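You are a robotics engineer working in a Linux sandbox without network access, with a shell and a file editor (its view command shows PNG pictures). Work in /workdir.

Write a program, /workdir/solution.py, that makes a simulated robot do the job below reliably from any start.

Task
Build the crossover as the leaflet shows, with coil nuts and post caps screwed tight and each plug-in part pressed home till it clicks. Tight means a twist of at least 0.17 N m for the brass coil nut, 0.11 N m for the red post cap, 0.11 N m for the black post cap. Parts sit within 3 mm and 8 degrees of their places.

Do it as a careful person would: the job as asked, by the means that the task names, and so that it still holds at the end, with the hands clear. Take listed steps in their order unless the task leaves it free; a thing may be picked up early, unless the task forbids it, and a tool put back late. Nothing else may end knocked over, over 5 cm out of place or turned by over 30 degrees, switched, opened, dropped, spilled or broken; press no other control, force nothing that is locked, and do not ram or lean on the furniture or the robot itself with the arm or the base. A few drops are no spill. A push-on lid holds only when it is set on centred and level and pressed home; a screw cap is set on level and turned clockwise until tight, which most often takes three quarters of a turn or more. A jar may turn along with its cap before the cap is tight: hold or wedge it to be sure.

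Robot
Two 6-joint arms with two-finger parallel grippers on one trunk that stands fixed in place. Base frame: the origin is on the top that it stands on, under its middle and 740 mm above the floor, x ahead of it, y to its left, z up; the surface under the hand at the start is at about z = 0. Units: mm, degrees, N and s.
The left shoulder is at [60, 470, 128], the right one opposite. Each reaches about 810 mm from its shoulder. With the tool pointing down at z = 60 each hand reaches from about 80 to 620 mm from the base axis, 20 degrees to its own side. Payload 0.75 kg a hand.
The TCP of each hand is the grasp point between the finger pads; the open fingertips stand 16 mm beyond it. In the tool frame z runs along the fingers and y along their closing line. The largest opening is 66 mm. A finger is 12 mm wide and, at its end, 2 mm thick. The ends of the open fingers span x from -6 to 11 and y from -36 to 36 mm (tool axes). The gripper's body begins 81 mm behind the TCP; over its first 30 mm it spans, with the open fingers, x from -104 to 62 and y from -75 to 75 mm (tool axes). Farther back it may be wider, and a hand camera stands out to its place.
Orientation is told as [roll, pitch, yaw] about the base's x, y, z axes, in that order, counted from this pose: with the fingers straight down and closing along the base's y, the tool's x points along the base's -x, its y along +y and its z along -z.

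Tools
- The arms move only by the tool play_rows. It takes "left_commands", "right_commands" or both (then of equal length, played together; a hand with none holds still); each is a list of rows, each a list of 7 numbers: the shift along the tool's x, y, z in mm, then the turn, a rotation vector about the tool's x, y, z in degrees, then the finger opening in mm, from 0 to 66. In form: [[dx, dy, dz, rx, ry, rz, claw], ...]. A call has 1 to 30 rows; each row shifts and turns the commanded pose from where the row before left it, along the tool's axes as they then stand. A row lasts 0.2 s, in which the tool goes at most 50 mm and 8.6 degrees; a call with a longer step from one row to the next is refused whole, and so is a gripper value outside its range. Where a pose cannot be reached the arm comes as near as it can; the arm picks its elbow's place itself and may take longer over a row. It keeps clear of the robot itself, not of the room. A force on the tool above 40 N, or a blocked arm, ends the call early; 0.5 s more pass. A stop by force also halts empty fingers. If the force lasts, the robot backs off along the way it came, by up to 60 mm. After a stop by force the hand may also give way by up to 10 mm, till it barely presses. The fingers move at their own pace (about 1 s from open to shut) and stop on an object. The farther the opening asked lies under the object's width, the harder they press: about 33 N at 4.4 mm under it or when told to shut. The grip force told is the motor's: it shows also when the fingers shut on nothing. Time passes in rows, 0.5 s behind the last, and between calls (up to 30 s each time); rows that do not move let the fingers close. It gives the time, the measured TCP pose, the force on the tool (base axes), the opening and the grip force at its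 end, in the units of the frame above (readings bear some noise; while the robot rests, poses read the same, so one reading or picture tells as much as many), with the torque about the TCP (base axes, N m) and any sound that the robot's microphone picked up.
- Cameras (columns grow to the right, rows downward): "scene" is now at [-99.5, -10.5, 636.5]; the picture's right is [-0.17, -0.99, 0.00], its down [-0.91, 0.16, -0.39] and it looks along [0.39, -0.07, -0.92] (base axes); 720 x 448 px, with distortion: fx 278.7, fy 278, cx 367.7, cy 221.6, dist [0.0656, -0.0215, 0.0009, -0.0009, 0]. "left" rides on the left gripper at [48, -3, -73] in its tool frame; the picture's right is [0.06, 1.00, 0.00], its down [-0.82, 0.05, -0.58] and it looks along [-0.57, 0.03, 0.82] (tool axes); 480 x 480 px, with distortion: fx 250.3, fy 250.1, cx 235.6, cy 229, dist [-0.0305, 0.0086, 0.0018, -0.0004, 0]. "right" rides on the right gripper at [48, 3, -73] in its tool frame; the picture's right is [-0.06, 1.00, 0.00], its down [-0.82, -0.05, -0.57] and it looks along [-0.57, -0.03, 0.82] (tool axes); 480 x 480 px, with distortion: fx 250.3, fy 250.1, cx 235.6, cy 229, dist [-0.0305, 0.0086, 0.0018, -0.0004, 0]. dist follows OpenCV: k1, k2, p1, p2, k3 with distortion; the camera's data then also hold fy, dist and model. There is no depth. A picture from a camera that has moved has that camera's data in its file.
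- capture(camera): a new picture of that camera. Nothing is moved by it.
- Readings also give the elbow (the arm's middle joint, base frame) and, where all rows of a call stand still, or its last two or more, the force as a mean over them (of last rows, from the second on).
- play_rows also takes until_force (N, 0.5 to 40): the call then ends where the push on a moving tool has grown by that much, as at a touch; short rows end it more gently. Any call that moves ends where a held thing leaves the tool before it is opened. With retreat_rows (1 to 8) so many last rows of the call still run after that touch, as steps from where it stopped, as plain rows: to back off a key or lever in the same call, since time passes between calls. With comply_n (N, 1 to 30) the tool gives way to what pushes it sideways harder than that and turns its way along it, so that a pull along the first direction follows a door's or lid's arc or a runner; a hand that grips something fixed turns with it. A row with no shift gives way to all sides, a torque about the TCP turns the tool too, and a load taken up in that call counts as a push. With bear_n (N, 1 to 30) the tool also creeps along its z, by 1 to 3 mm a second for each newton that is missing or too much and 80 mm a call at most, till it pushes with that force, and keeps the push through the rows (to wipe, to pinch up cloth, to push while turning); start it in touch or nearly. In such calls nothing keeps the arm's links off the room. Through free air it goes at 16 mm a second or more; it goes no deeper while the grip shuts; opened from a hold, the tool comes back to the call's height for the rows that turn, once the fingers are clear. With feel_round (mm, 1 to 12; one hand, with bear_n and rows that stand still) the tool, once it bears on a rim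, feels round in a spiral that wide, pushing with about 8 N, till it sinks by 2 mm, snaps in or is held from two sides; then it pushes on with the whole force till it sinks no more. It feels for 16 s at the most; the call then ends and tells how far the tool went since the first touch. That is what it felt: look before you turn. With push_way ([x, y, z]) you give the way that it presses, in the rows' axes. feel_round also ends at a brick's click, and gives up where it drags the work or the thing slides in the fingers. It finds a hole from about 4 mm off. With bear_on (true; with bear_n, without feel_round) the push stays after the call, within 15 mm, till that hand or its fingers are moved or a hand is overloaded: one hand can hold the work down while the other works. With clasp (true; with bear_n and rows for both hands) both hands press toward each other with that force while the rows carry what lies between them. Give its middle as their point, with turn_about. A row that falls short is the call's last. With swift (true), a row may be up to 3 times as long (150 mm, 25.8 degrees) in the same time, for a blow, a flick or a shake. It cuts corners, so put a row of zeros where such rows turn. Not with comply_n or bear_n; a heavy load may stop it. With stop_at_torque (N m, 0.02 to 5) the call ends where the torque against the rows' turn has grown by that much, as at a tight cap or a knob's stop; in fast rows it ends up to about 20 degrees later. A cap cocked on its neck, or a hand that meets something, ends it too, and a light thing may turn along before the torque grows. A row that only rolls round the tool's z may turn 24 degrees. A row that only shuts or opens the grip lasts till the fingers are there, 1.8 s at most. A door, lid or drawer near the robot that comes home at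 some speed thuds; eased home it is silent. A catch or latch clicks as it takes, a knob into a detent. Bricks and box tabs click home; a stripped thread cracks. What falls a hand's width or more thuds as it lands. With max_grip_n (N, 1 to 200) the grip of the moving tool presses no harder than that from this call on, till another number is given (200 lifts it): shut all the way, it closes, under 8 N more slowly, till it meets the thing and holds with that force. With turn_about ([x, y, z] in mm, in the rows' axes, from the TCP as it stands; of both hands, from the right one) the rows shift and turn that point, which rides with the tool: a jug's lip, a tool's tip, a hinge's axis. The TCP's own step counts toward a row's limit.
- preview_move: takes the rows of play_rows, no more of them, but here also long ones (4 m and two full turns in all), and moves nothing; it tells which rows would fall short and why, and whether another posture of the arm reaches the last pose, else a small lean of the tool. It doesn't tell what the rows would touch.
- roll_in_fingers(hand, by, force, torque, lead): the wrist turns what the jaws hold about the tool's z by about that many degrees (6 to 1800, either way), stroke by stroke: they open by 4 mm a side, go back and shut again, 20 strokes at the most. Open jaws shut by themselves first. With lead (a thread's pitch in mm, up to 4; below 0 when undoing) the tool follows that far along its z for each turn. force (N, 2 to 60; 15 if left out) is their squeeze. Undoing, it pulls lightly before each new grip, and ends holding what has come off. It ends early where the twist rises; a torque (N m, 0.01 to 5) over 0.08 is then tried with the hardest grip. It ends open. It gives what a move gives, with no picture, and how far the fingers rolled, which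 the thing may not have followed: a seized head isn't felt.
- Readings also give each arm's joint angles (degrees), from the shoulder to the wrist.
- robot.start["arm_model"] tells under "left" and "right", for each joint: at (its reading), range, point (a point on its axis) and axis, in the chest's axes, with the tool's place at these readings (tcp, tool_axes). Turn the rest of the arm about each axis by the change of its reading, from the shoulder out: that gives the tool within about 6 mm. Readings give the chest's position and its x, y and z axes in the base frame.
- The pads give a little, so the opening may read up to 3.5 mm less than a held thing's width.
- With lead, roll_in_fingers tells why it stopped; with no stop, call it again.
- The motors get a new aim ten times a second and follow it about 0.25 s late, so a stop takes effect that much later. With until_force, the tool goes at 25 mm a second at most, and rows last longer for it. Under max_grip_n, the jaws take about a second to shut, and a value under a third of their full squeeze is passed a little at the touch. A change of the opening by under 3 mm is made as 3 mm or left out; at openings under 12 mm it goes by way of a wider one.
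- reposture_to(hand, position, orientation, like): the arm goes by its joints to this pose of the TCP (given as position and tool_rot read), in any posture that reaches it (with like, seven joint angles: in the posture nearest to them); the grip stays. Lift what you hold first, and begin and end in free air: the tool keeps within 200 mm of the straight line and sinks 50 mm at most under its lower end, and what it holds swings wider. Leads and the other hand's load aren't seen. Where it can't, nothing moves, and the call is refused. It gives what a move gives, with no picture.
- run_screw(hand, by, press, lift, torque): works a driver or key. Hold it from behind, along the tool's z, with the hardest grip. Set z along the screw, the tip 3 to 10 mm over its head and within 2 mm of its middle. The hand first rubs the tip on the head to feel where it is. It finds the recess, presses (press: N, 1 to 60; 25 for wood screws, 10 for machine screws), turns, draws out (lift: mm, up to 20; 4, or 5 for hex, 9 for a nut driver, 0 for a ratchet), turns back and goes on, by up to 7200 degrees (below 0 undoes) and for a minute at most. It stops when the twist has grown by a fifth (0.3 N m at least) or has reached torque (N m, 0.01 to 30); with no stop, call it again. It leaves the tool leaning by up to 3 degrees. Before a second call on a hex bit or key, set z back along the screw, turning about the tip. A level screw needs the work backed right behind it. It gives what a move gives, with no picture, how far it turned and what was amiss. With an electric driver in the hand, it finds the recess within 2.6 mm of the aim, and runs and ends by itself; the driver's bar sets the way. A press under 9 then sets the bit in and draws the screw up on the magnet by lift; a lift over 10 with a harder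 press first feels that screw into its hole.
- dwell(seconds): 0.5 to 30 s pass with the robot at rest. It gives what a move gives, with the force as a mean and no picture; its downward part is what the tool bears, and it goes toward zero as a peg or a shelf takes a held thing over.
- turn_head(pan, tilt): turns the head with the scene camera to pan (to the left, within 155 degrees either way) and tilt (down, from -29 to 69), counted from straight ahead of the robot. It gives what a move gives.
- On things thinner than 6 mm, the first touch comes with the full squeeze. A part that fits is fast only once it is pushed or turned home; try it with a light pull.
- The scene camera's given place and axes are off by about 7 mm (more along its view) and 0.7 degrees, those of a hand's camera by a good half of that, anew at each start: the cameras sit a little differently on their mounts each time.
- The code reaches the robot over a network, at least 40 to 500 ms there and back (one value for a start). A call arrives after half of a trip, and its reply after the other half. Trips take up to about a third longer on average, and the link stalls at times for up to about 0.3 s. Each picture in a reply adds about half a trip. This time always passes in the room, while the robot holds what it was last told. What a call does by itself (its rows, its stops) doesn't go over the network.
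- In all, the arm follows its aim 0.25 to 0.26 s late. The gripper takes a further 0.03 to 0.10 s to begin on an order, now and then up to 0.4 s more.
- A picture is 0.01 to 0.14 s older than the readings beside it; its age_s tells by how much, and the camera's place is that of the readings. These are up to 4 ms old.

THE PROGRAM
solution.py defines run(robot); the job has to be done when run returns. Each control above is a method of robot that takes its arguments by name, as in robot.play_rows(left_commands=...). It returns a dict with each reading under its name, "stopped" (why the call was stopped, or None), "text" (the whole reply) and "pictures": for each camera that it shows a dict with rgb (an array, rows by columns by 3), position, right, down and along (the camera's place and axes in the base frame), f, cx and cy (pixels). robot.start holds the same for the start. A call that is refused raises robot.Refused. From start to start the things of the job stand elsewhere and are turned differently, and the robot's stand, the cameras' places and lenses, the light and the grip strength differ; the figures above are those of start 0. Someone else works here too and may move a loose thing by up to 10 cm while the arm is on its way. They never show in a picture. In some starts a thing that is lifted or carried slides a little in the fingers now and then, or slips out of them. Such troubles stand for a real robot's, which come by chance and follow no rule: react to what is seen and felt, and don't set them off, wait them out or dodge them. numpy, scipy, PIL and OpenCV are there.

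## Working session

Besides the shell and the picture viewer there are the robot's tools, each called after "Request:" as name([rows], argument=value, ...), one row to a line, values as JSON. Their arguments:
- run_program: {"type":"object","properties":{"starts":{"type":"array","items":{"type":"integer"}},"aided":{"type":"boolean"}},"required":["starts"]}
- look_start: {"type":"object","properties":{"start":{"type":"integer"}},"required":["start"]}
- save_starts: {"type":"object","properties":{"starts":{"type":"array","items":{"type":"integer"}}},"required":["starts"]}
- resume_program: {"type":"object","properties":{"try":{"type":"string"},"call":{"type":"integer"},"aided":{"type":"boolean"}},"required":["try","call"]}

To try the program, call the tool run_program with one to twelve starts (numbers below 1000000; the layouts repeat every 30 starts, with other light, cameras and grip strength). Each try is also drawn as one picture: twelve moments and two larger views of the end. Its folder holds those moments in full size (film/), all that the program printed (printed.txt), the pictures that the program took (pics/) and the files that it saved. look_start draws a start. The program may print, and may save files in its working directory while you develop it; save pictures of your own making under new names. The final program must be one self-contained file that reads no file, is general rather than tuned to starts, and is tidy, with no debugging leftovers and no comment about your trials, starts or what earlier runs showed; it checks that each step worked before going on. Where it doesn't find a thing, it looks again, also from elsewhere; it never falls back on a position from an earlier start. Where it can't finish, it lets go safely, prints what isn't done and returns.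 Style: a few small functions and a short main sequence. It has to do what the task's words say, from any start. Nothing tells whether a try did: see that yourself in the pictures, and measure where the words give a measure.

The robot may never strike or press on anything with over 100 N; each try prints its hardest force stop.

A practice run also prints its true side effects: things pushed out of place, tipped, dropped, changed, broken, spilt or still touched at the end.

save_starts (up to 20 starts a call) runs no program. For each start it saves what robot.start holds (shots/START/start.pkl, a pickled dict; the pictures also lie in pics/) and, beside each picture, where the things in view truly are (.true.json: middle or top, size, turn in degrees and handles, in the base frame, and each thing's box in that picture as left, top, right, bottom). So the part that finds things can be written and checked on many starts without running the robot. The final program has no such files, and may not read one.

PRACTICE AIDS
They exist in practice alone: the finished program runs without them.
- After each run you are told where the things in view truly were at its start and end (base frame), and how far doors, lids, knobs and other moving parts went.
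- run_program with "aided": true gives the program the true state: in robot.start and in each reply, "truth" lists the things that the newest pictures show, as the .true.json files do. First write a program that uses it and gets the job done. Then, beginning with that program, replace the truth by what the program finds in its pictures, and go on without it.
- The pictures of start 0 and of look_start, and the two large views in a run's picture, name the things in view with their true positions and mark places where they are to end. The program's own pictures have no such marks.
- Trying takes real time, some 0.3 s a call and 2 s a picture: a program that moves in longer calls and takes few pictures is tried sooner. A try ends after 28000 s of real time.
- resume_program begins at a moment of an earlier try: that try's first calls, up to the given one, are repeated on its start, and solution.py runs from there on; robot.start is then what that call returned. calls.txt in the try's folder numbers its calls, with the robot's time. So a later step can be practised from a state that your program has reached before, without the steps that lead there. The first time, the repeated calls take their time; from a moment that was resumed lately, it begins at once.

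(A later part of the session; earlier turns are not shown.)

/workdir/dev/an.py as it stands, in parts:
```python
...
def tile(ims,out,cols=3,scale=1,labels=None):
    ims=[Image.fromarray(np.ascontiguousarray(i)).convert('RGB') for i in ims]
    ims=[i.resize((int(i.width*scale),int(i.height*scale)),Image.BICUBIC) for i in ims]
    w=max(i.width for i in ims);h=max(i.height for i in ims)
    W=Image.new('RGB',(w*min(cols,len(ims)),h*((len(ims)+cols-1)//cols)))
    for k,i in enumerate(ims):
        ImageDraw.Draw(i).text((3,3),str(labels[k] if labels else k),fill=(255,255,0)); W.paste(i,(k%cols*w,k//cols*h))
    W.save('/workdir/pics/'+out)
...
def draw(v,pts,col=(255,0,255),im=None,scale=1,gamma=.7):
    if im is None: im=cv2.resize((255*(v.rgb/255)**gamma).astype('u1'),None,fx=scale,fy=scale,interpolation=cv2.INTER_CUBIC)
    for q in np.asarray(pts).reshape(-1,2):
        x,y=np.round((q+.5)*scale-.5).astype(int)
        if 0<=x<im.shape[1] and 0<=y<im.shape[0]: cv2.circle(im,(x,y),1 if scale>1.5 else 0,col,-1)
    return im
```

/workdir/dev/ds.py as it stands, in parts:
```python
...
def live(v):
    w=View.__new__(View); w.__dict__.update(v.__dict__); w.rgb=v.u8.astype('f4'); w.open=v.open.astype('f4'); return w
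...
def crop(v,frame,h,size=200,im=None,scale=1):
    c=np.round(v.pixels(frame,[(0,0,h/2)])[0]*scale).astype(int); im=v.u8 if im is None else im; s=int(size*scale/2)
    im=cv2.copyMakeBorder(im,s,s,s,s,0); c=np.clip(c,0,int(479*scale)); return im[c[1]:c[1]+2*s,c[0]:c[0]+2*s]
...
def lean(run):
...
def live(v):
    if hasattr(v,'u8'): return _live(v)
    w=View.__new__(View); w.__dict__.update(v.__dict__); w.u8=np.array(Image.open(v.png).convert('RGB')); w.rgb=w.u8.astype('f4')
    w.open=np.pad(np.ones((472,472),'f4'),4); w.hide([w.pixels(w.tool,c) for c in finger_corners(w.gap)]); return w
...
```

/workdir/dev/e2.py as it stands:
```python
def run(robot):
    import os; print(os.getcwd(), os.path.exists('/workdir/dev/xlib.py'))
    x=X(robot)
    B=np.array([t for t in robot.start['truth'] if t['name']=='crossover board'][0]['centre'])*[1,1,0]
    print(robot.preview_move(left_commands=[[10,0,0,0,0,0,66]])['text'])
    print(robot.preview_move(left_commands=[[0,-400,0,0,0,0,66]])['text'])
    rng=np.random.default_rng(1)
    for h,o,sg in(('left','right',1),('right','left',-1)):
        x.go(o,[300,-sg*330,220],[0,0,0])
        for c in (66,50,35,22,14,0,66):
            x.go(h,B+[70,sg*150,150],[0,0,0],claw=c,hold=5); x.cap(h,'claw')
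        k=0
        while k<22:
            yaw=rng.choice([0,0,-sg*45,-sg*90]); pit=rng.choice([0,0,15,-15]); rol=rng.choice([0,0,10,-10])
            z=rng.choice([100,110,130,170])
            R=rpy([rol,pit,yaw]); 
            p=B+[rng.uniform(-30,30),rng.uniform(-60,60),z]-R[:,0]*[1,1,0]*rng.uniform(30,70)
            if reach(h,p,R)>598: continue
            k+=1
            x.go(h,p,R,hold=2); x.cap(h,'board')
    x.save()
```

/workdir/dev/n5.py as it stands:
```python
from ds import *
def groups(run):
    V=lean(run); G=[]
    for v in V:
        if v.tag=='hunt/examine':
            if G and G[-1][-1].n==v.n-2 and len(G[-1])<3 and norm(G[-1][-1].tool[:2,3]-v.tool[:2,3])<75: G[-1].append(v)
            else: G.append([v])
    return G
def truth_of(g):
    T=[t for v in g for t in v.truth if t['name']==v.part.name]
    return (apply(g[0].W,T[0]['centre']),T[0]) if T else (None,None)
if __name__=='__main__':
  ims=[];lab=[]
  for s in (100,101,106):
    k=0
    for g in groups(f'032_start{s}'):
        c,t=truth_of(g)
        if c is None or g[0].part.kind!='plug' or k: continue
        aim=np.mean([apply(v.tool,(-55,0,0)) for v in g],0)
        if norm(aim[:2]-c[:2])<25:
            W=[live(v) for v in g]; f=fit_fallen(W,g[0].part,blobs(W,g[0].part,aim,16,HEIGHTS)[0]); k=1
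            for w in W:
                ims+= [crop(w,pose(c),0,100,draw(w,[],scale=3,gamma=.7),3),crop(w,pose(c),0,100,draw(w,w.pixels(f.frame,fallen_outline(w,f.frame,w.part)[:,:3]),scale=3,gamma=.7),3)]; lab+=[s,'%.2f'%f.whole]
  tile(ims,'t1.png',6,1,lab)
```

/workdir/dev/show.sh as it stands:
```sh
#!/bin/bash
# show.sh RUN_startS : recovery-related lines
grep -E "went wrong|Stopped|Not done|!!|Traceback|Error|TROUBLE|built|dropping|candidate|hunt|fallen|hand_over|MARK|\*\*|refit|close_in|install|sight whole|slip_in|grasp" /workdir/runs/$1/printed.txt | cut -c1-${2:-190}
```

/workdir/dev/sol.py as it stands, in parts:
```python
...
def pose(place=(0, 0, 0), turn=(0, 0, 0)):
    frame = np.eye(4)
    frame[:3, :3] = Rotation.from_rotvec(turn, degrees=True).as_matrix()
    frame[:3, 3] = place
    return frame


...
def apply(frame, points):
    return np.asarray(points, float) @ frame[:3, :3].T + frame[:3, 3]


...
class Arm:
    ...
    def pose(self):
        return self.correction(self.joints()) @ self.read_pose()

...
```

```bash
cd /workdir; cat dev/ds.py dev/an.py; cat dev/n8.py; ls runs/033_start130 | head -30
```

```text
from an import *
import sol
from sol import *
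np.set_printoptions(precision=2,suppress=True,linewidth=170)
def dataset(run):
    L=load(run); W=[e for e in L if e['kind']=='world']; W=W[0]['toworld'] if W else np.eye(4); out=[]; board=None
    for e in L:
        if e['kind']=='world': board=e['board']
        if e['kind']=='board': board=e['after']
        if e['kind']=='view':
            v=View.__new__(View); v.__dict__.update(e['view']); v.u8=v.rgb; v.side=e['side']; v.tag=e['tag']; v.truth=e['truth']; v.mount=e['mount']; v.n=e.get('n'); v.run=run; v.W=W; v.board=board
            v.open=v.open.astype('u1')
            v.part=[p for p in PARTS if e.get('part') and p.name==e['part'][0] and p.spot==e['part'][2]]; v.part=v.part[0] if v.part else None; out.append(v)
    return out
def live(v):
    w=View.__new__(View); w.__dict__.update(v.__dict__); w.rgb=v.u8.astype('f4'); w.open=v.open.astype('f4'); return w
def tframes(v,part):
    out=[]
    for t in v.truth or []:
        if t['name']==part.name:
            c=apply(v.W,t['centre']); z=np.mean(t['foot_top_z'])-part.height/2+(6 if part.kind=='plug' else 0)
            out.append(pose((c[0],c[1],z),(0,0,t['yaw']%180 if part.kind=='plug' else 0)))
    return out
def tframe(v,part=None):
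    f=tframes(v,part or v.part)
    return min(f,key=lambda f:norm(f[:3,3]-v.tool[:3,3])) if f else None
def crop(v,frame,h,size=200,im=None,scale=1):
    c=np.round(v.pixels(frame,[(0,0,h/2)])[0]*scale).astype(int); im=v.u8 if im is None else im; s=int(size*scale/2)
    im=cv2.copyMakeBorder(im,s,s,s,s,0); c=np.clip(c,0,int(479*scale)); return im[c[1]:c[1]+2*s,c[0]:c[0]+2*s]
RUNS=['025_start3','026_start5','026_start22','026_start19','026_start12','026_start8','026_start4']
def cached(run):
    out=[]
    for d in pickle.load(open(f'/workdir/dev/data_{run}.pkl','rb')):
        v=View.__new__(View); v.__dict__.update(d); v.part=[p for p in PARTS if p.name==v.part[0] and p.spot==v.part[2]][0] if v.part else None; out.append(v)
    return out
def good(v):
    return not ((v.run=='026_start4' and v.n>340) or (v.run=='026_start8' and v.n>79 and v.part.spot in('L2','C1','C3')))
def lean(run):
    L=load(run); W=[e for e in L if e['kind']=='world']; W=W[0]['toworld'] if W else np.eye(4); out=[]
    for e in L:
        if e['kind']=='view':
            v=View.__new__(View); v.__dict__.update(e['view']); v.side=e['side']; v.tag=e['tag']; v.truth=e['truth']; v.mount=e['mount']; v.n=e['n']; v.run=run; v.W=W; v.board=e['board']; v.held=e['held']
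            v.part=[p for p in PARTS if e.get('part') and p.name==e['part'][0] and p.spot==e['part'][2]]; v.part=v.part[0] if v.part else None; out.append(v)
    P=sorted(glob.glob(f'/workdir/runs/{run}/pics/*.png'),key=lambda p:int(p.split('/')[-1].split('_')[0]))[3:]; P=[p for p in P if 'scene' not in p]
    assert len(P)==len(out),(len(P),len(out))
    for v,p in zip(out,P): v.png=p
    return out
_live=live
def live(v):
    if hasattr(v,'u8'): return _live(v)
    w=View.__new__(View); w.__dict__.update(v.__dict__); w.u8=np.array(Image.open(v.png).convert('RGB')); w.rgb=w.u8.astype('f4')
    w.open=np.pad(np.ones((472,472),'f4'),4); w.hide([w.pixels(w.tool,c) for c in finger_corners(w.gap)]); return w
def fits(run): return {e['n']:Fit(*e['fit']) for e in load(run) if e['kind']=='fit'}
import pickle, numpy as np, cv2, glob
from scipy.spatial.transform import Rotation as Rot
from PIL import Image, ImageDraw
def load(run): return pickle.load(open(f'/workdir/runs/{run}/log.pkl','rb'))
def K(p): return np.array([[p['f'],0,p['cx']],[0,p['fy'],p['cy']],[0,0,1]])
def camR(p):
    U,_,V=np.linalg.svd(np.array([p['right'],p['down'],p['along']]).T); return U@V
def proj(p,R,t,P):
    c=(np.asarray(P,float)-t)@R
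    x,y=c[...,0]/c[...,2],c[...,1]/c[...,2]; k1,k2,p1,p2,k3=p['dist']; r=x*x+y*y
    g=1+k1*r+k2*r*r
    return np.stack([p['f']*(x*g+2*p1*x*y+p2*(r+2*x*x))+p['cx'],p['fy']*(y*g+p1*(r+2*y*y)+2*p2*x*y)+p['cy']],-1)
def ortho(p,R,t,c,z,s=3,W=150,H=105):
    u=np.arange(-W*s,W*s+1)/s; v=np.arange(H*s,-H*s-1,-1)/s
    U,V=np.meshgrid(u,v); P=np.stack([c[0]+V,c[1]-U,np.full_like(U,z)],-1)
    q=proj(p,R,t,P).astype('f4'); q[((P-t)@R)[...,2]<10]=-1
    return cv2.remap(p['rgb'],q[...,0],q[...,1],cv2.INTER_CUBIC)
def tile(ims,out,cols=3,scale=1,labels=None):
    ims=[Image.fromarray(np.ascontiguousarray(i)).convert('RGB') for i in ims]
    ims=[i.resize((int(i.width*scale),int(i.height*scale)),Image.BICUBIC) for i in ims]
    w=max(i.width for i in ims);h=max(i.height for i in ims)
    W=Image.new('RGB',(w*min(cols,len(ims)),h*((len(ims)+cols-1)//cols)))
    for k,i in enumerate(ims):
        ImageDraw.Draw(i).text((3,3),str(labels[k] if labels else k),fill=(255,255,0)); W.paste(i,(k%cols*w,k//cols*h))
    W.save('/workdir/pics/'+out)
class FakeRobot:
    def __init__(s,n): s.start=pickle.load(open(f'/workdir/shots/{n}/start.pkl','rb'))
def views(run,cls):
    out=[]
    for e in load(run):
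        if e['kind']=='view':
            v=cls.__new__(cls); v.__dict__.update(e['view']); v.rgb=v.rgb.astype('f4'); v.side=e['side']; v.tag=e['tag']; v.truth=e['truth']; v.mount=e['mount']; v.clock=e['clock']; out.append(v)
    return out
def draw(v,pts,col=(255,0,255),im=None,scale=1,gamma=.7):
    if im is None: im=cv2.resize((255*(v.rgb/255)**gamma).astype('u1'),None,fx=scale,fy=scale,interpolation=cv2.INTER_CUBIC)
    for q in np.asarray(pts).reshape(-1,2):
        x,y=np.round((q+.5)*scale-.5).astype(int)
        if 0<=x<im.shape[1] and 0<=y<im.shape[0]: cv2.circle(im,(x,y),1 if scale>1.5 else 0,col,-1)
    return im
from n5 import *
import sys,time
for s in sys.argv[1:]:
    seen=[]
    for g in groups(s):
        c,t=truth_of(g); part=g[0].part; aim=np.mean([apply(v.tool,(-55,0,0)) for v in g],0)
        if len(g)<2 or aim[0]>g[0].board[0,3]+110 or any(n==part.name and norm(aim-a)<12 for n,a in seen): continue
        seen.append((part.name,aim)); W=[live(v) for v in g]; P=blobs(W,part,aim,16,HEIGHTS)
        if not len(P): continue
        t0=time.time(); f=fit_fallen(W,part,P[0]); m=merit(W,part,f); fr=right_way_up(W,part,f.frame)
        true=c is not None and norm(aim[:2]-c[:2])<25
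        print(s,part.name,'whole %.2f merit %.2f'%(f.whole,m),*(['TRUE err',apply(fr,(0,0,(part.height-(12 if part.kind=='plug' else 0))/2))-c,'tilt %.0f'%np.degrees(np.arccos(fr[2,2])),t['tilt']] if true else []),'%.0fs'%(time.time()-t0),flush=True)
calls.txt
film
film.png
log.pkl
pics
printed.txt
solution.py
```

```bash
cd /workdir/dev; cat n5.py; cat > o1.py <<'E'
from ds import *
import sys
def groups(run):
    V=lean(run); G=[]; g=[]
    for v in V:
        if v.tag.endswith('examine'):
            if g and (len(g)==3 or v.n-g[-1].n>4 or norm(apply(v.tool,(-55,0,0))[:2]-apply(g[-1].tool,(-55,0,0))[:2])>45): G.append(g); g=[]
            g.append(v)
        elif g: G.append(g); g=[]
    return G+[g]*bool(g)
def aim(g): return np.mean([apply(v.tool,(-55,0,0)) for v in g],0)
def truths(g,name=None):
    return [(apply(g[0].W,t['centre']),t) for v in g for t in v.truth or [] if t['name']==(name or g[0].part.name)]
def istrue(g):
    T=[x for x in truths(g) if norm(x[0][:2]-aim(g)[:2])<28]
    return T[0] if T else None
if __name__=='__main__':
    for run in sys.argv[1:]:
        for i,g in enumerate(groups(run)): t=istrue(g); print(run,i,g[0].part.name,len(g),g[0].n,aim(g).round(),t and (t[0].round(),t[1]['tilt']))
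E
python3 o1.py 033_start130 033_start131 033_start133 033_start134 033_start136 033_start145
```

```text
from ds import *
def groups(run):
    V=lean(run); G=[]
    for v in V:
        if v.tag=='hunt/examine':
            if G and G[-1][-1].n==v.n-2 and len(G[-1])<3 and norm(G[-1][-1].tool[:2,3]-v.tool[:2,3])<75: G[-1].append(v)
            else: G.append([v])
    return G
def truth_of(g):
    T=[t for v in g for t in v.truth if t['name']==v.part.name]
    return (apply(g[0].W,T[0]['centre']),T[0]) if T else (None,None)
if __name__=='__main__':
  ims=[];lab=[]
  for s in (100,101,106):
    k=0
    for g in groups(f'032_start{s}'):
        c,t=truth_of(g)
        if c is None or g[0].part.kind!='plug' or k: continue
        aim=np.mean([apply(v.tool,(-55,0,0)) for v in g],0)
        if norm(aim[:2]-c[:2])<25:
            W=[live(v) for v in g]; f=fit_fallen(W,g[0].part,blobs(W,g[0].part,aim,16,HEIGHTS)[0]); k=1
            for w in W:
                ims+= [crop(w,pose(c),0,100,draw(w,[],scale=3,gamma=.7),3),crop(w,pose(c),0,100,draw(w,w.pixels(f.frame,fallen_outline(w,f.frame,w.part)[:,:3]),scale=3,gamma=.7),3)]; lab+=[s,'%.2f'%f.whole]
  tile(ims,'t1.png',6,1,lab)
033_start130 0 large coil 3 120 [372. 251.  97.] None
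033_start130 1 large coil 3 127 [ 288. -205.   98.] None
033_start130 2 large coil 3 133 [ 223. -282.   93.] None
033_start130 3 large coil 3 139 [ 285. -291.   98.] None
033_start130 4 large coil 3 145 [ 305. -291.   98.] None
033_start130 5 large coil 3 151 [ 344. -241.   97.] None
033_start130 6 large coil 3 158 [272.  51.  96.] (array([274.,  51.,  35.]), 180)
033_start130 7 large coil 3 164 [241. 133.  98.] None
033_start130 8 large coil 3 219 [371. 251.  97.] None
033_start130 9 large coil 3 226 [ 287. -205.   98.] None
033_start130 10 large coil 3 232 [ 220. -286.   93.] None
033_start130 11 large coil 3 238 [ 285. -291.   98.] None
033_start130 12 large coil 3 244 [ 305. -291.   98.] None
033_start130 13 large coil 3 250 [ 344. -241.   98.] None
033_start130 14 large coil 3 257 [271.  49.  96.] (array([274.,  51.,  35.]), 180)
033_start130 15 large coil 3 263 [243. 131.  98.] None
033_start130 16 large coil 3 318 [371. 251.  97.] None
033_start130 17 large coil 3 325 [ 288. -205.   98.] None
033_start130 18 large coil 3 331 [ 221. -285.   93.] None
033_start130 19 large coil 3 337 [ 312. -204.   97.] None
033_start130 20 large coil 3 343 [ 285. -291.   99.] None
033_start130 21 large coil 3 349 [ 306. -289.   98.] None
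033_start130 22 large coil 3 355 [ 341. -240.   98.] None
033_start130 23 large coil 3 362 [272.  50.  96.] (array([274.,  51.,  35.]), 180)
033_start130 24 brass coil nut 3 460 [298. 257.  98.] (array([299., 258.,  12.]), 0)
033_start130 25 brass coil nut 3 520 [298. 255.  97.] (array([299., 258.,  12.]), 0)
033_start130 26 brass coil nut 3 581 [298. 255.  97.] (array([300., 257.,  12.]), 0)
033_start131 0 white resistor 3 90 [ 303. -145.   97.] (array([ 305., -131.,    8.]), 90)
033_start131 1 white resistor 3 156 [ 304. -143.   98.] (array([ 306., -129.,    8.]), 90)
033_start131 2 white resistor 3 217 [ 301. -143.   98.] (array([ 307., -129.,    8.]), 90)
033_start131 3 orange fuse 3 303 [ 267. -182.   98.] (array([ 278., -186.,   29.]), 73)
033_start133 0 yellow capacitor 3 90 [ 315. -286.   98.] (array([ 303., -281.,   27.]), 89)
033_start134 0 black post cap 3 122 [326.  21.  95.] (array([326.,  21.,  32.]), 180)
033_start134 1 red capacitor 3 319 [ 293. -240.   98.] (array([ 310., -247.,   31.]), 72)
033_start136 0 small coil 3 94 [383. 315.  97.] None
033_start136 1 small coil 3 100 [384. 231.  98.] (array([386., 233.,  15.]), 0)
033_start136 2 small coil 3 165 [383. 315.  97.] None
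033_start136 3 small coil 3 171 [372. 237.  98.] (array([373., 239.,  15.]), 0)
033_start136 4 small coil 3 229 [383. 317.  98.] None
033_start136 5 small coil 3 235 [372. 236.  98.] (array([373., 239.,  15.]), 0)
033_start136 6 green resistor 3 315 [ 283. -267.   98.] (array([ 295., -264.,   27.]), 90)
033_start136 7 green resistor 3 374 [ 286. -271.   98.] (array([ 295., -264.,   27.]), 90)
033_start136 8 green resistor 3 434 [ 285. -271.   99.] (array([ 295., -264.,   27.]), 90)
033_start145 0 red post cap 2 93 [196. 121.  97.] (array([195., 121.,  43.]), 0)
033_start145 1 red post cap 2 146 [196. 121.  97.] (array([195., 121.,  43.]), 0)
033_start145 2 red post cap 2 199 [196. 123.  97.] (array([195., 121.,  43.]), 0)
033_start145 3 orange fuse 3 269 [ 269. -180.   98.] (array([ 258., -185.,   27.]), 90)
```

```bash
cd /workdir/dev; cat > o2.py <<'E'
from o1 import *
ims=[];lab=[]
for run,i in [('033_start130',6),('033_start130',24),('033_start136',1),('033_start145',0)]:
    g=groups(run)[i]; c,t=istrue(g)
    for v in g:
        w=live(v); ims.append(crop(w,pose(c),0,200,draw(w,[],scale=2,gamma=.7),2)); lab.append(f'{run} {i}')
tile(ims,'t1.png',3,1,lab)
E
python3 o2.py
```

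```text
(no output)
```

View /workdir/pics/t1.png

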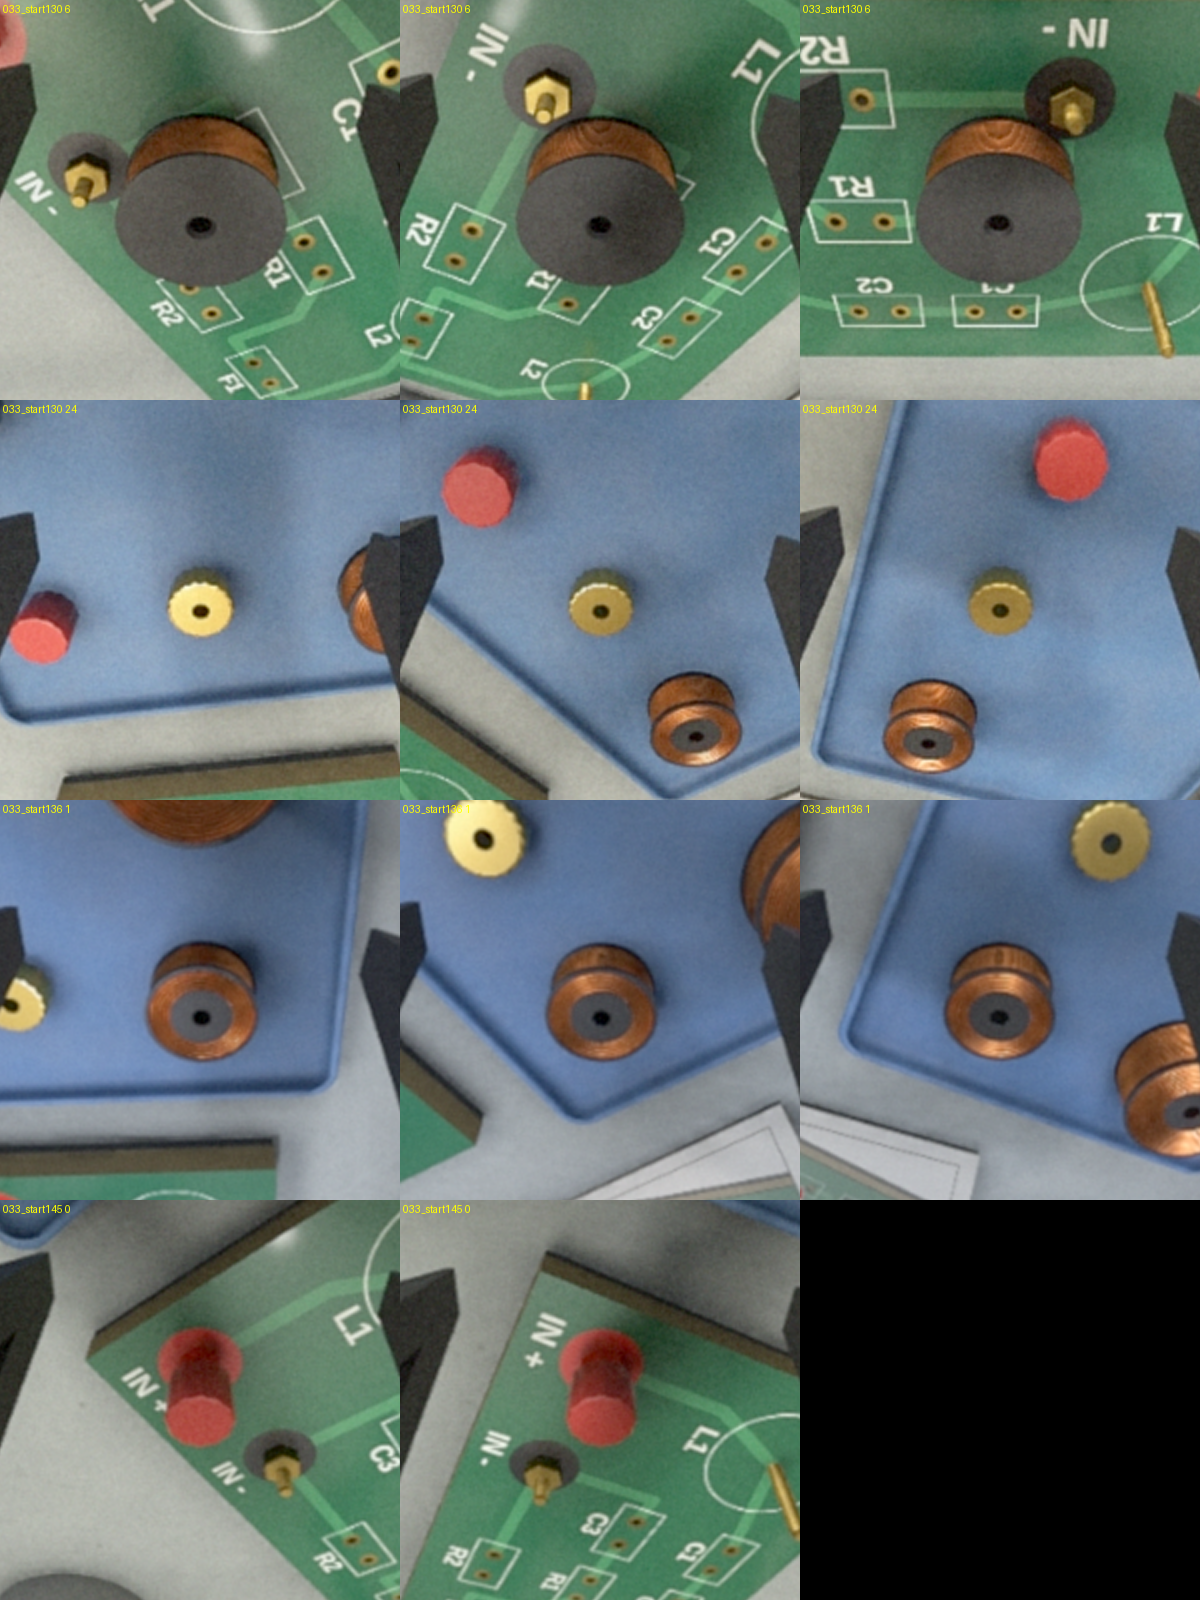

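```bash
cd /workdir; for s in 131 133 145; do echo == $s; dev/show.sh 033_start$s 200 | grep -v "!! MOVED" | head -60; done
```

```text
== 131
MARK R1plug 29 t=48
[33]          refit whole 0.86 err [-0.9 -1.5 -0.1] yaw -0 tilt 0
[35]          refit whole 0.84 err [-0.8 -0.7 -0.3] yaw -0 tilt 0
[37]          refit whole 0.74 err [-1.  -0.5 -0.5] yaw -0 tilt 0
[38]      grasp r white resistor/R1 -> None [  -0.     0.    20.3   -0.  -179.6   -0. ]
   dropping at row 8 of 16
A step went wrong: the white resistor is not in the fingers.
        merit [0.62 0.68]        candidate [ 302.82 -145.24    8.  ] off truth [ -2.51 -14.27   0.  ] tilt 90 centre err [ 0.7  -4.68 -8.54] tilt 27
[94]     hunt white resistor/R1 -> r [ 305.8 -133.2   -5.4   26.9    0.5    6.1]
[96]          refit whole 0.63 err [-0.8 -2.4 -8.2] yaw -1 tilt 90
[104]          refit whole 0.55 err [-2.9 -2.4 -8.4] yaw -0 tilt 90
[105]      ** close_in ['stopped in row 6 (right hand): the force on the tool passed its limit at 44 N (the readings are from after the stop); the commanded pose is now the measured one']
A step went wrong: stopped in row 6 (right hand): the force on the tool passed its limit at 44 N (the readings are from after the stop); the commanded pose is now the measured one.
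        merit [0.62 0.68]        candidate [ 304.77 -143.34    8.  ] off truth [ -1.56 -14.37   0.  ] tilt 90 centre err [ 0.25 -5.09 -8.25] tilt 28
[160]     hunt white resistor/R1 -> r [ 306.6 -131.5   -5.1   27.9   -1.4    4. ]
[162]          refit whole 0.59 err [-0.7 -2.6 -7.9] yaw -2 tilt 90
[164]          refit whole 0.48 err [-1.6 -2.7 -8.2] yaw -2 tilt 90
[166]      ** close_in ['stopped in row 3 (right hand): the force on the tool passed its limit at 56 N (the readings are from after the stop); the commanded pose is now the measured one']
A step went wrong: stopped in row 3 (right hand): the force on the tool passed its limit at 56 N (the readings are from after the stop); the commanded pose is now the measured one.
        merit [0.65 0.69]        candidate [ 300.5  -143.31    8.  ] off truth [ -6.83 -14.34   0.  ] tilt 90 centre err [ -1.43 -10.76 -10.85] tilt 5
[221]     hunt white resistor/R1 -> r [ 305.6 -139.4   -8.3    3.1    3.5   -2.2]
[223]          refit whole 0.78 err [ -1.8  -9.9 -10.9] yaw -1 tilt 90
[226]          refit whole 0.70 err [ -1.7  -9.9 -11.2] yaw -1 tilt 90
A step went wrong: something is under the right hand.
[234]    install white resistor/R1 -> False
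MARK F1plug 234 t=412
[242]          refit whole 0.76 err [-0.9 -1.1  0.2] yaw -0 tilt 0
[245]          refit whole 0.83 err [-0.9 -0.8  0.2] yaw -0 tilt 0
[250]          refit whole 0.80 err [-1.1 -0.6 -0.4] yaw -0 tilt 0
[251]      grasp r orange fuse/F1 -> None [   0.1    0.    21.2   -0.  -179.8   -0. ]
   dropping at row 5 of 13
A step went wrong: the orange fuse is not in the fingers.
        merit [0.59 0.73]        candidate [ 266.99 -182.57   32.  ] off truth [-11.34   3.4    3.  ] tilt 73 centre err [-0.22 -0.67 -0.4 ] tilt 72
[307]     hunt orange fuse/F1 -> r [ 285.2 -186.4   26.3   55.1  -55.3  -72.9]
[316]     pick_fallen r orange fuse/F1 -> None
[319]          refit whole 0.77 err [ 0.1 -7.7  0.5] yaw -17 tilt 46
[323]          refit whole 0.74 err [-0.5 -7.   1.5] yaw -17 tilt 46
[326]          refit whole 0.74 err [-0.3 -6.9  1.5] yaw -17 tilt 46
[331]     hand_over r orange fuse/F1 -> l
[333]          sight whole 0.67 slide [-0.   0.   0.4  0.   1.2 -0. ] held err [-0.2 -0.7 -1. ] yaw -0 tilt 6 gap 15.0
[335]          sight whole 0.65 slide [-0.7  0.  -0.6  0.   0.8  0. ] held err [-0.7 -0.6 -1.4] yaw -1 tilt 2 gap 15.0
[340]      slip_in l -> True
[342]      ** click_home ['heard: snap']
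[345]    install orange fuse/F1 -> True
== 133
MARK C3plug 29 t=51
[33]          refit whole 0.84 err [0.3 0.9 0. ] yaw -0 tilt 0
[35]          refit whole 0.82 err [0.1 0.6 0.2] yaw -0 tilt 0
[37]          refit whole 0.83 err [-0.1  0.6  0.7] yaw -0 tilt 0
[38]      grasp r yellow capacitor/C3 -> None [   0.9    0.    20.6   -0.  -180.    -0. ]
   dropping at row 5 of 20
A step went wrong: the yellow capacitor is not in the fingers.
        merit [0.65 0.79]        candidate [ 314.66 -285.88   32.  ] off truth [12.09 -5.07  5.  ] tilt 89 centre err [-0.06 -0.26  1.38] tilt 87
[94]     hunt yellow capacitor/C3 -> r [ 294.6 -280.3   27.9  -64.7   70.3  -75.6]
[103]     pick_fallen r yellow capacitor/C3 -> None
[106]          refit whole 0.68 err [-0.2 -7.6  1.9] yaw 164 tilt 47
[110]          refit whole 0.72 err [-1.  -7.6  3.4] yaw 162 tilt 47
[117]          refit whole 0.68 err [-0.9 -6.3  3.5] yaw 162 tilt 47
[122]     hand_over r yellow capacitor/C3 -> l
[124]          sight whole 0.51 slide [-2.2 -0.   0.6 -0.   8.1  0. ] held err [ 0.   0.7 -0. ] yaw -1 tilt 4 gap 14.8
[126]          sight whole 0.46 slide [ 1.4  0.   2.   0.  -0.6  0. ] held err [-0.9  1.3  0.1] yaw -0 tilt 4 gap 14.8
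[135]      slip_in l -> False
[136]          sight whole 0.48 slide [ 0.6  0.   1.7 -0.   1.1  0. ] held err [0.2 1.  0.3] yaw 0 tilt 4 gap 14.8
[141]      slip_in l -> False
[142]          sight whole 0.47 slide [ 1.1  0.   1.9 -0.   0.   0. ] held err [-0.7  1.4  0.4] yaw 0 tilt 4 gap 14.8
[146]      slip_in l -> False
[147]          sight whole 0.43 slide [-1.2 -0.   1.3 -0.   5.9  0. ] held err [-0.4  1.5  0.2] yaw -0 tilt 3 gap 14.8
[158]      slip_in l -> False
[160]          sight whole 0.52 slide [-2.5 -0.  -0.7 -0.   4.4  0. ] held err [-0.4  1.   0.4] yaw 1 tilt 3 gap 14.8
[162]          sight whole 0.45 slide [ 2.1  0.   2.4  0.  -2.5  0. ] held err [0.3 1.8 0.6] yaw 0 tilt 4 gap 14.8
[166]      slip_in l -> False
[167]          sight whole 0.50 slide [ 0.8  0.   1.6 -0.   0.2  0. ] held err [-0.4  1.2  0.2] yaw -0 tilt 3 gap 14.8
[177]      slip_in l -> False
[178]          sight whole 0.43 slide [ 0.6  0.   1.6 -0.   1.   0. ] held err [ 0.2  1.4 -0. ] yaw 0 tilt 3 gap 14.8
[186]      slip_in l -> False
[187]          sight whole 0.44 slide [ 0.6  0.   1.5 -0.   0.5  0. ] held err [-0.3  1.2  0.2] yaw -0 tilt 3 gap 14.8
[191]      slip_in l -> True
[193]      ** click_home ['heard: snap']
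[196]    install yellow capacitor/C3 -> True
MARK R2plug 196 t=365
[201]          refit whole 0.83 err [-0.1 -0.1  0. ] yaw -0 tilt 0
[204]          refit whole 0.82 err [-0.3  0.1  0.1] yaw -0 tilt 0
[208]          refit whole 0.81 err [-0.5  0.1  0.4] yaw -0 tilt 0
[209]      grasp r green resistor/R2 -> None [   0.8    0.    19.6   -0.  -179.9   -0. ]
   dropping at row 7 of 15
A step went wrong: the green resistor is not in the fingers.
[260]      ** travel ["right hand out of reach, approached as far as the arm can: row 8 (row 8: the arm would meet the robot's body; short by 15.0 mm and 1.0 degrees)"]
A step went wrong: right hand out of reach, approached as far as the arm can.
[309]      ** travel ["right hand out of reach, approached as far as the arm can: row 8 (row 8: the arm would meet the robot's body; short by 17.0 mm and 1.0 degrees)"]
A step went wrong: right hand out of reach, approached as far as the arm can.
[358]      ** travel ["right hand out of reach, approached as far as the arm can: row 8 (row 8: the arm would meet the robot's body; short by 16.0 mm and 1.0 degrees)"]
A step went wrong: right hand out of reach, approached as far as the arm can.
[362]    install green resistor/R2 -> False
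== 145
MARK IN+thread 29 t=51
[33]          refit whole 0.59 err [0.1 0.8 0.1] tilt 0
[35]          refit whole 0.64 err [-0.2  0.8  0.2] tilt 0
[39]          refit whole 0.62 err [-0.   0.6  0.3] tilt 0
[40]      grasp l red post cap/IN+ -> None [  -0.2    0.    21.5   -0.  -180.    -0. ]
   dropping at row 8 of 12
A step went wrong: the red post cap is not in the fingers.
[96]      ** travel ["left hand out of reach, approached as far as the arm can: row 8 (row 8: the arm would meet the robot's body; short by 5.0 mm and 6.0 degrees)"]
A step went wrong: left hand out of reach, approached as far as the arm can.
[149]      ** travel ["left hand out of reach, approached as far as the arm can: row 8 (row 8: the arm would meet the robot's body; short by 6.0 mm and 7.0 degrees)"]
A step went wrong: left hand out of reach, approached as far as the arm can.
[202]      ** travel ["left hand out of reach, approached as far as the arm can: row 8 (row 8: the arm would meet the robot's body; short by 5.0 mm and 5.0 degrees)"]
A step went wrong: left hand out of reach, approached as far as the arm can.
[206]    install red post cap/IN+ -> False
MARK F1plug 206 t=360
[211]          refit whole 0.80 err [ 0.2 -0.6  0.1] yaw 0 tilt 0
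[213]          refit whole 0.82 err [ 0.  -0.6  0.1] yaw 0 tilt 0
[216]          refit whole 0.82 err [ 0.1 -0.4 -0.1] yaw 0 tilt 0
[217]      grasp r orange fuse/F1 -> None [  0.    0.   19.9   0.  180.    0. ]
   dropping at row 5 of 13
A step went wrong: the orange fuse is not in the fingers.
        merit [0.7  0.78]        candidate [ 269.61 -179.74   32.  ] off truth [11.18  5.33  5.  ] tilt 90 centre err [-0.97 -0.56  0.98] tilt 88
[273]     hunt orange fuse/F1 -> r [ 250.  -186.7   27.7   62.    74.7   74.3]
[282]     pick_fallen r orange fuse/F1 -> None
[285]          refit whole 0.79 err [ 0.1 -5.2  2.2] yaw -162 tilt 49
[289]          refit whole 0.78 err [ 1.5 -7.   0.8] yaw -164 tilt 48
[295]          refit whole 0.76 err [ 1.4 -7.2  0.7] yaw 164 tilt 48
[300]     hand_over r orange fuse/F1 -> l
[301]      ** travel ["left hand out of reach, approached as far as the arm can: row 10 (row 10: the arm would meet the robot's body; short by 22.0 mm and 3.0 degrees)"]
A step went wrong: left hand out of reach, approached as far as the arm can.
[303]      ** free_hands ["left hand out of reach, approached as far as the arm can: row 1 (row 1: the arm would meet the robot's body; short by 8.0 mm and 1.0 degrees)"]
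A step went wrong: left hand out of reach, approached as far as the arm can.
[305]      ** free_hands ["left hand out of reach, approached as far as the arm can: row 1 (row 1: the arm would meet the robot's body; short by 8.0 mm and 1.0 degrees)"]
A step went wrong: left hand out of reach, approached as far as the arm can.
[307]      ** free_hands ["left hand out of reach, approached as far as the arm can: row 1 (row 1: the arm would meet the robot's body; short by 9.0 mm and 1.0 degrees)"]
TROUBLE left hand out of reach, approached as far as the arm can
```

```bash
cd /workdir; for s in 134 136; do echo == $s; dev/show.sh 033_start$s 200 | grep -v "!! MOVED" | head -60; done
```

```text
== 134
[33]          refit whole 0.68 err [-1.5 -0.4  0.1] tilt 0
[35]          refit whole 0.68 err [-1.6 -0.9  0.1] tilt 0
[38]          refit whole 0.62 err [-1.5 -1.3  0.1] tilt 0
[39]     grasp l black post cap/IN- -> None [   0.6    0.    20.7   -0.  -179.9   -0. ]
[56]    hand_over l black post cap/IN- -> r
[58]          sight whole 0.57 slide [ 1.5  0.  -2.7  0.   4.4  0. ] held err [-1.8  0.2  1.3] tilt 175 gap 20.1
MARK IN-thread 70 t=129
A step went wrong: (test) go on to hunt.
        merit [0.71 0.81]        candidate [325.62  21.13  32.  ] off truth [0.04 0.42 0.  ] tilt 180 centre err [ 0.31 -0.47  0.02] tilt 177
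[126]     hunt black post cap/IN- -> l [325.6  20.7  42.  177.6  -1.6   2.2]
[137]     pick_fallen l black post cap/IN- -> None
[152]     hand_over l black post cap/IN- -> r
[154]          sight whole 0.55 slide [ 0.2  0.  -5.5  0.   4.3  0. ] held err [-0.6 -0.4  4.2] tilt 3 gap 20.1
[167]          refit whole 0.55 err [-2.3  0.3  0.6] tilt 0
[169]          refit whole 0.50 err [-6.  -1.4  0.7] tilt 0
[174]          refit whole 0.55 err [-1.  -0.7  0.7] tilt 0
[175]      grasp l black post cap/IN- -> None [ -5.1   0.   20.3   0.  180.    0. ]
[178]          sight whole 0.48 slide [ 1.4  0.   1.3  0.  -6.3  0. ] held err [-2.3 -0.   0.7] tilt 0 gap 18.9
[180]          sight whole 0.56 slide [ 1.3  0.   0.6  0.  -3.3  0. ] held err [-2.3 -0.2  0.5] tilt 1 gap 18.9
[190]      slip_in l -> False
[191]          sight whole 0.51 slide [ 1.7  0.   1.6  0.  -8.6  0. ] held err [-2.4 -0.2  0.7] tilt 1 gap 18.9
[198]      slip_in l -> False
[199]          sight whole 0.53 slide [ 1.4  0.   0.5  0.  -3.5  0. ] held err [-2.7 -0.2  0.4] tilt 0 gap 18.9
[205]      slip_in l -> False
[206]          sight whole 0.51 slide [ 1.2  0.   2.5  0.  -9.7  0. ] held err [-2.1 -0.5  0.3] tilt 1 gap 18.9
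[211]      slip_in l -> True
[246]      ** screw_home ['stopped in row 13 (left hand): the torque grew by the amount asked; the commanded pose is now the measured one']
[254]    install black post cap/IN- -> True
MARK C2plug 254 t=460
[259]          refit whole 0.80 err [ 0.5 -0.7  0.1] yaw 0 tilt 0
[261]          refit whole 0.81 err [ 0.4 -0.4 -0.1] yaw 0 tilt 0
[266]          refit whole 0.83 err [ 0.4  0.3 -0.5] yaw 1 tilt 0
[267]      grasp r red capacitor/C2 -> None [  -0.1    0.    21.7   -0.  -180.    -0. ]
   dropping at row 8 of 19
A step went wrong: the red capacitor is not in the fingers.
        merit [0.59 0.72]        candidate [ 292.65 -239.76   32.  ] off truth [-16.93   7.53   1.  ] tilt 72 centre err [-0.11 -0.29 -0.46] tilt 71
[323]     hunt red capacitor/C2 -> r [ 321.7 -248.8   26.4  -57.4  -52.    72.4]
[331]     pick_fallen r red capacitor/C2 -> None
[334]          refit whole 0.79 err [  0.2 -10.7   2.3] yaw -166 tilt 46
[339]          refit whole 0.76 err [  1.2 -10.9   2.5] yaw -165 tilt 46
[342]          refit whole 0.73 err [  0.2 -10.6   2.6] yaw -167 tilt 46
[347]     hand_over r red capacitor/C2 -> l
[349]          sight whole 0.57 slide [-0.2 -0.   0.1  0.  -0.3  0. ] held err [-0.2 -1.7 -1.5] yaw 1 tilt 2 gap 14.9
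[351]          sight whole 0.58 slide [-0.3 -0.   0.2  0.  -0.  -0. ] held err [-0.  -1.2 -1.4] yaw 1 tilt 1 gap 14.9
[358]      slip_in l -> True
[360]      ** click_home ['heard: snap']
[363]    install red capacitor/C2 -> True
== 136
MARK L2coil 29 t=54
[33]          refit whole 0.84 err [0.5 0.2 0.1] tilt 0
[35]          refit whole 0.84 err [ 0.5 -0.3  0.1] tilt 0
[38]          refit whole 0.83 err [ 1.1 -0.5  0.1] tilt 0
[39]      grasp l small coil/L2 -> None [ -0.7   0.   19.    0.  179.9   0. ]
   dropping at row 4 of 16
A step went wrong: the small coil is not in the fingers.
        merit [0.38 0.45]        candidate [383.54 314.85   8.  ] off truth [-2.96 82.06 -7.  ] tilt 0
        merit [0.59 0.69]        candidate [383.54 230.85   8.  ] off truth [-2.96 -1.94 -7.  ] tilt 0 centre err [ 0.13 -0.44  0.15] tilt 69
[104]     hunt small coil/L2 -> l [394.5 227.3  11.6  34.5 -73.  -99.1]
[112]      ** pick_fallen ['stopped in row 1 (left hand): the held thing left the tool; the commanded pose is now the measured one']
A step went wrong: stopped in row 1 (left hand): the held thing left the tool; the commanded pose is now the measured one.
        merit [0.39 0.46]        candidate [383.48 314.62   8.  ] off truth [ 9.99 75.82 -7.  ] tilt 0
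        merit [0.58 0.68]        candidate [371.48 236.62   8.  ] off truth [-2.01 -2.18 -7.  ] tilt 0 centre err [ 0.51 -0.56 -0.14] tilt 70
[175]     hunt small coil/L2 -> l [381.8 233.   11.4 -62.8 -35.3  47. ]
[176]      ** pick_fallen ['left hand out of reach, approached as far as the arm can: row 20 (row 20: joint 6 at its end (1 is at the shoulder); short by 1.0 mm and 5.0 degrees)']
A step went wrong: left hand out of reach, approached as far as the arm can.
        merit [0.41 0.49]        candidate [383.4 316.6   8. ] off truth [ 9.91 77.81 -7.  ] tilt 0
        merit [0.59 0.68]        candidate [371.4 236.6   8. ] off truth [-2.09 -2.19 -7.  ] tilt 0 centre err [ 0.77 -0.69  0.07] tilt 68
[239]     hunt small coil/L2 -> l [382.  233.1  11.3  15.6 -72.7 -78.3]
A step went wrong: the small coil is not gripped as it should be.
[253]    install small coil/L2 -> False
MARK R2plug 253 t=511
[258]          refit whole 0.83 err [ 0.1 -1.2 -0.1] yaw 1 tilt 0
[260]          refit whole 0.82 err [-0.4 -0.9 -0.3] yaw 1 tilt 0
[262]          refit whole 0.82 err [ 0.1 -0.9 -0.5] yaw 1 tilt 0
[263]      grasp r green resistor/R2 -> None [   0.3    0.    20.4   -0.  -179.9   -0. ]
   dropping at row 4 of 15
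A step went wrong: the green resistor is not in the fingers.
        merit [0.72 0.78]        candidate [ 283.45 -267.27   32.  ] off truth [-12.05  -3.06   5.  ] tilt 90 centre err [-0.15 -0.98  0.09] tilt 90
[319]     hunt green resistor/R2 -> r [ 300.5 -263.2   27.1   76.2  -55.   -51.3]
[323]      ** pick_fallen ['stopped in row 10 (right hand): the force on the tool passed its limit at 56 N (the readings are from after the stop); the commanded pose is now the measured one']
A step went wrong: stopped in row 10 (right hand): the force on the tool passed its limit at 56 N (the readings are from after the stop); the commanded pose is now the measured one.
        merit [0.73 0.78]        candidate [ 285.45 -271.33   32.  ] off truth [-10.04  -7.13   5.  ] tilt 90 centre err [ 0.13 -0.93 -0.29] tilt 89
[378]     hunt green resistor/R2 -> r [ 300.7 -263.1   26.6   76.   -53.3  -52.5]
[383]      ** pick_fallen ['stopped in row 10 (right hand): the force on the tool passed its limit at 52 N (the readings are from after the stop); the commanded pose is now the measured one']
A step went wrong: stopped in row 10 (right hand): the force on the tool passed its limit at 52 N (the readings are from after the stop); the commanded pose is now the measured one.
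        merit [0.73 0.78]        candidate [ 285.33 -271.11   32.  ] off truth [-10.16  -6.91   5.  ] tilt 90 centre err [ 0.08 -1.04  0.07] tilt 90
[438]     hunt green resistor/R2 -> r [ 300.7 -263.3   27.1   75.7  -55.7  -51. ]
[441]      ** pick_fallen ['stopped in row 8 (right hand): the force on the tool passed its limit at 51 N (the readings are from after the stop); the commanded pose is now the measured one']
A step went wrong: stopped in row 8 (right hand): the force on the tool passed its limit at 51 N (the readings are from after the stop); the commanded pose is now the measured one.
[446]    install green resistor/R2 -> False
```

```bash
cd /workdir/dev; cat > o2.py <<'E'
from o1 import *
ims=[];lab=[]
for run,i in [('033_start131',0),('033_start136',6),('033_start131',3)]:
    g=groups(run)[i]; c,t=istrue(g)
    for v in g:
        w=live(v); ims.append(crop(w,pose(c),0,200,draw(w,[],scale=2,gamma=.7),2)); lab.append(f'{run} {i}')
tile(ims,'t1.png',3,1,lab)
E
python3 o2.py; grep -h -o "preview_move.*" ../runs/*/calls.txt | head -3; grep -l preview *.py old/*.py
```

```text
preview_move
preview_move
preview_move
e2.py
```

View /workdir/pics/t1.png

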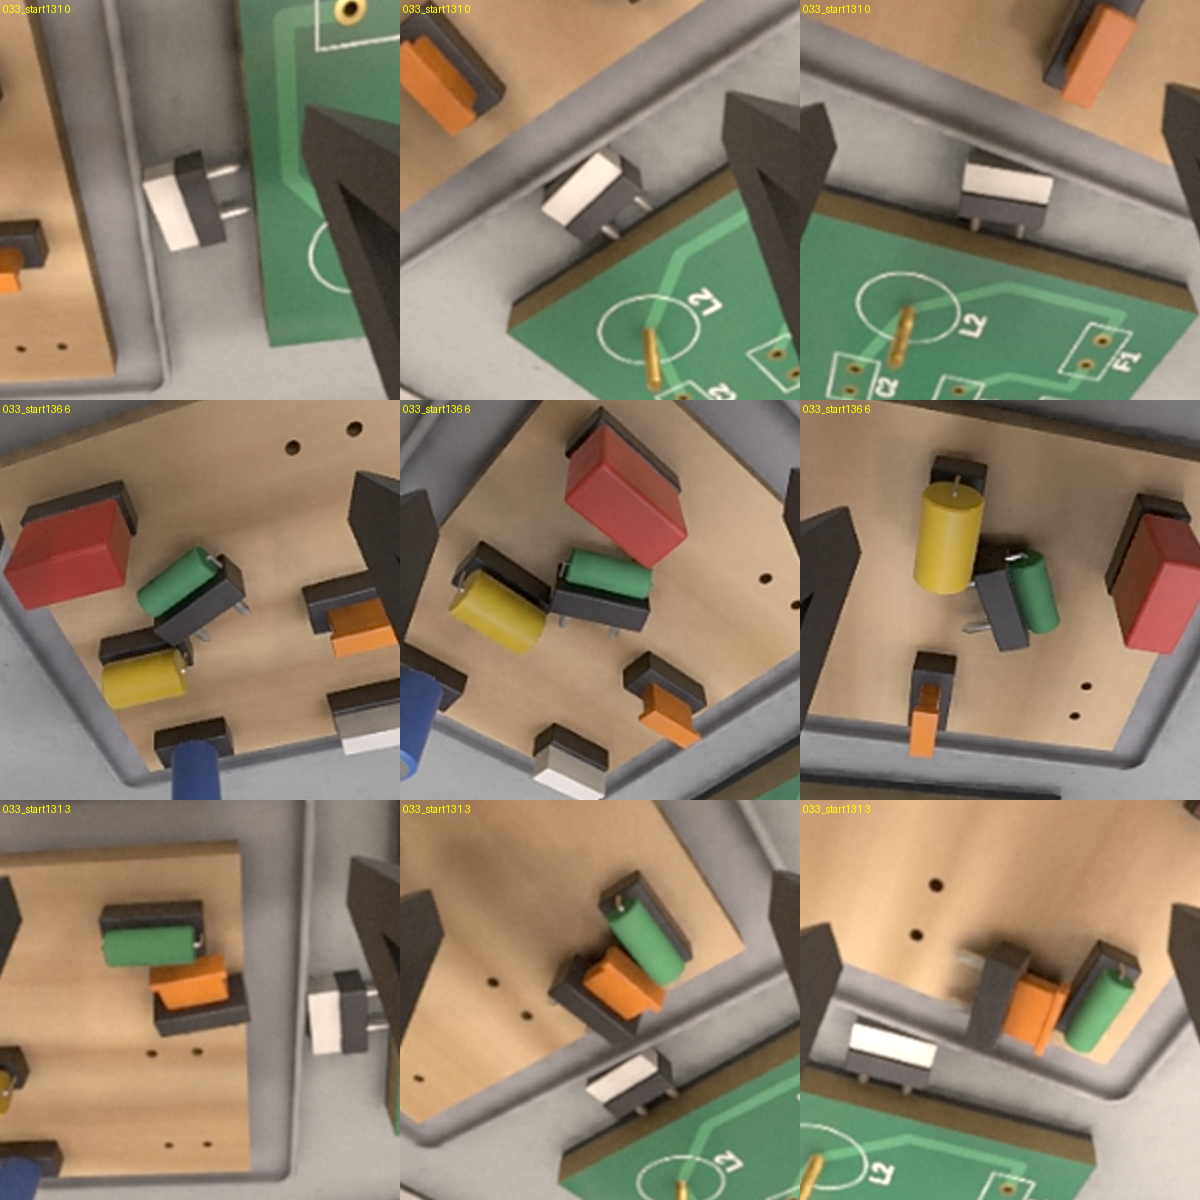

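```bash
cd /workdir; grep -n preview dev/e2.py; grep -l preview_move runs/*/calls.txt; grep -h -i -A3 "preview\|fall short\|would" $(grep -l preview_move runs/*/calls.txt | sed 's/calls.txt/printed.txt/') | head -30 | cut -c1-400
```

```text
5:    print(robot.preview_move(left_commands=[[10,0,0,0,0,0,66]])['text'])
6:    print(robot.preview_move(left_commands=[[0,-400,0,0,0,0,66]])['text'])
runs/005_start0/calls.txt
runs/005_start3/calls.txt
runs/005_start5/calls.txt
left hand would fall short: row 1 (row 1: the arm is stretched; short by 289.0 mm and 0.0 degrees; no clear posture reaches the last pose from here)
--
left hand would fall short: row 1 (row 1: the arm is stretched; short by 323.0 mm and 0.0 degrees; no clear posture reaches the last pose from here)
--
left hand would fall short: row 1 (row 1: the arm is stretched; short by 254.0 mm and 0.0 degrees; no clear posture reaches the last pose from here)
```

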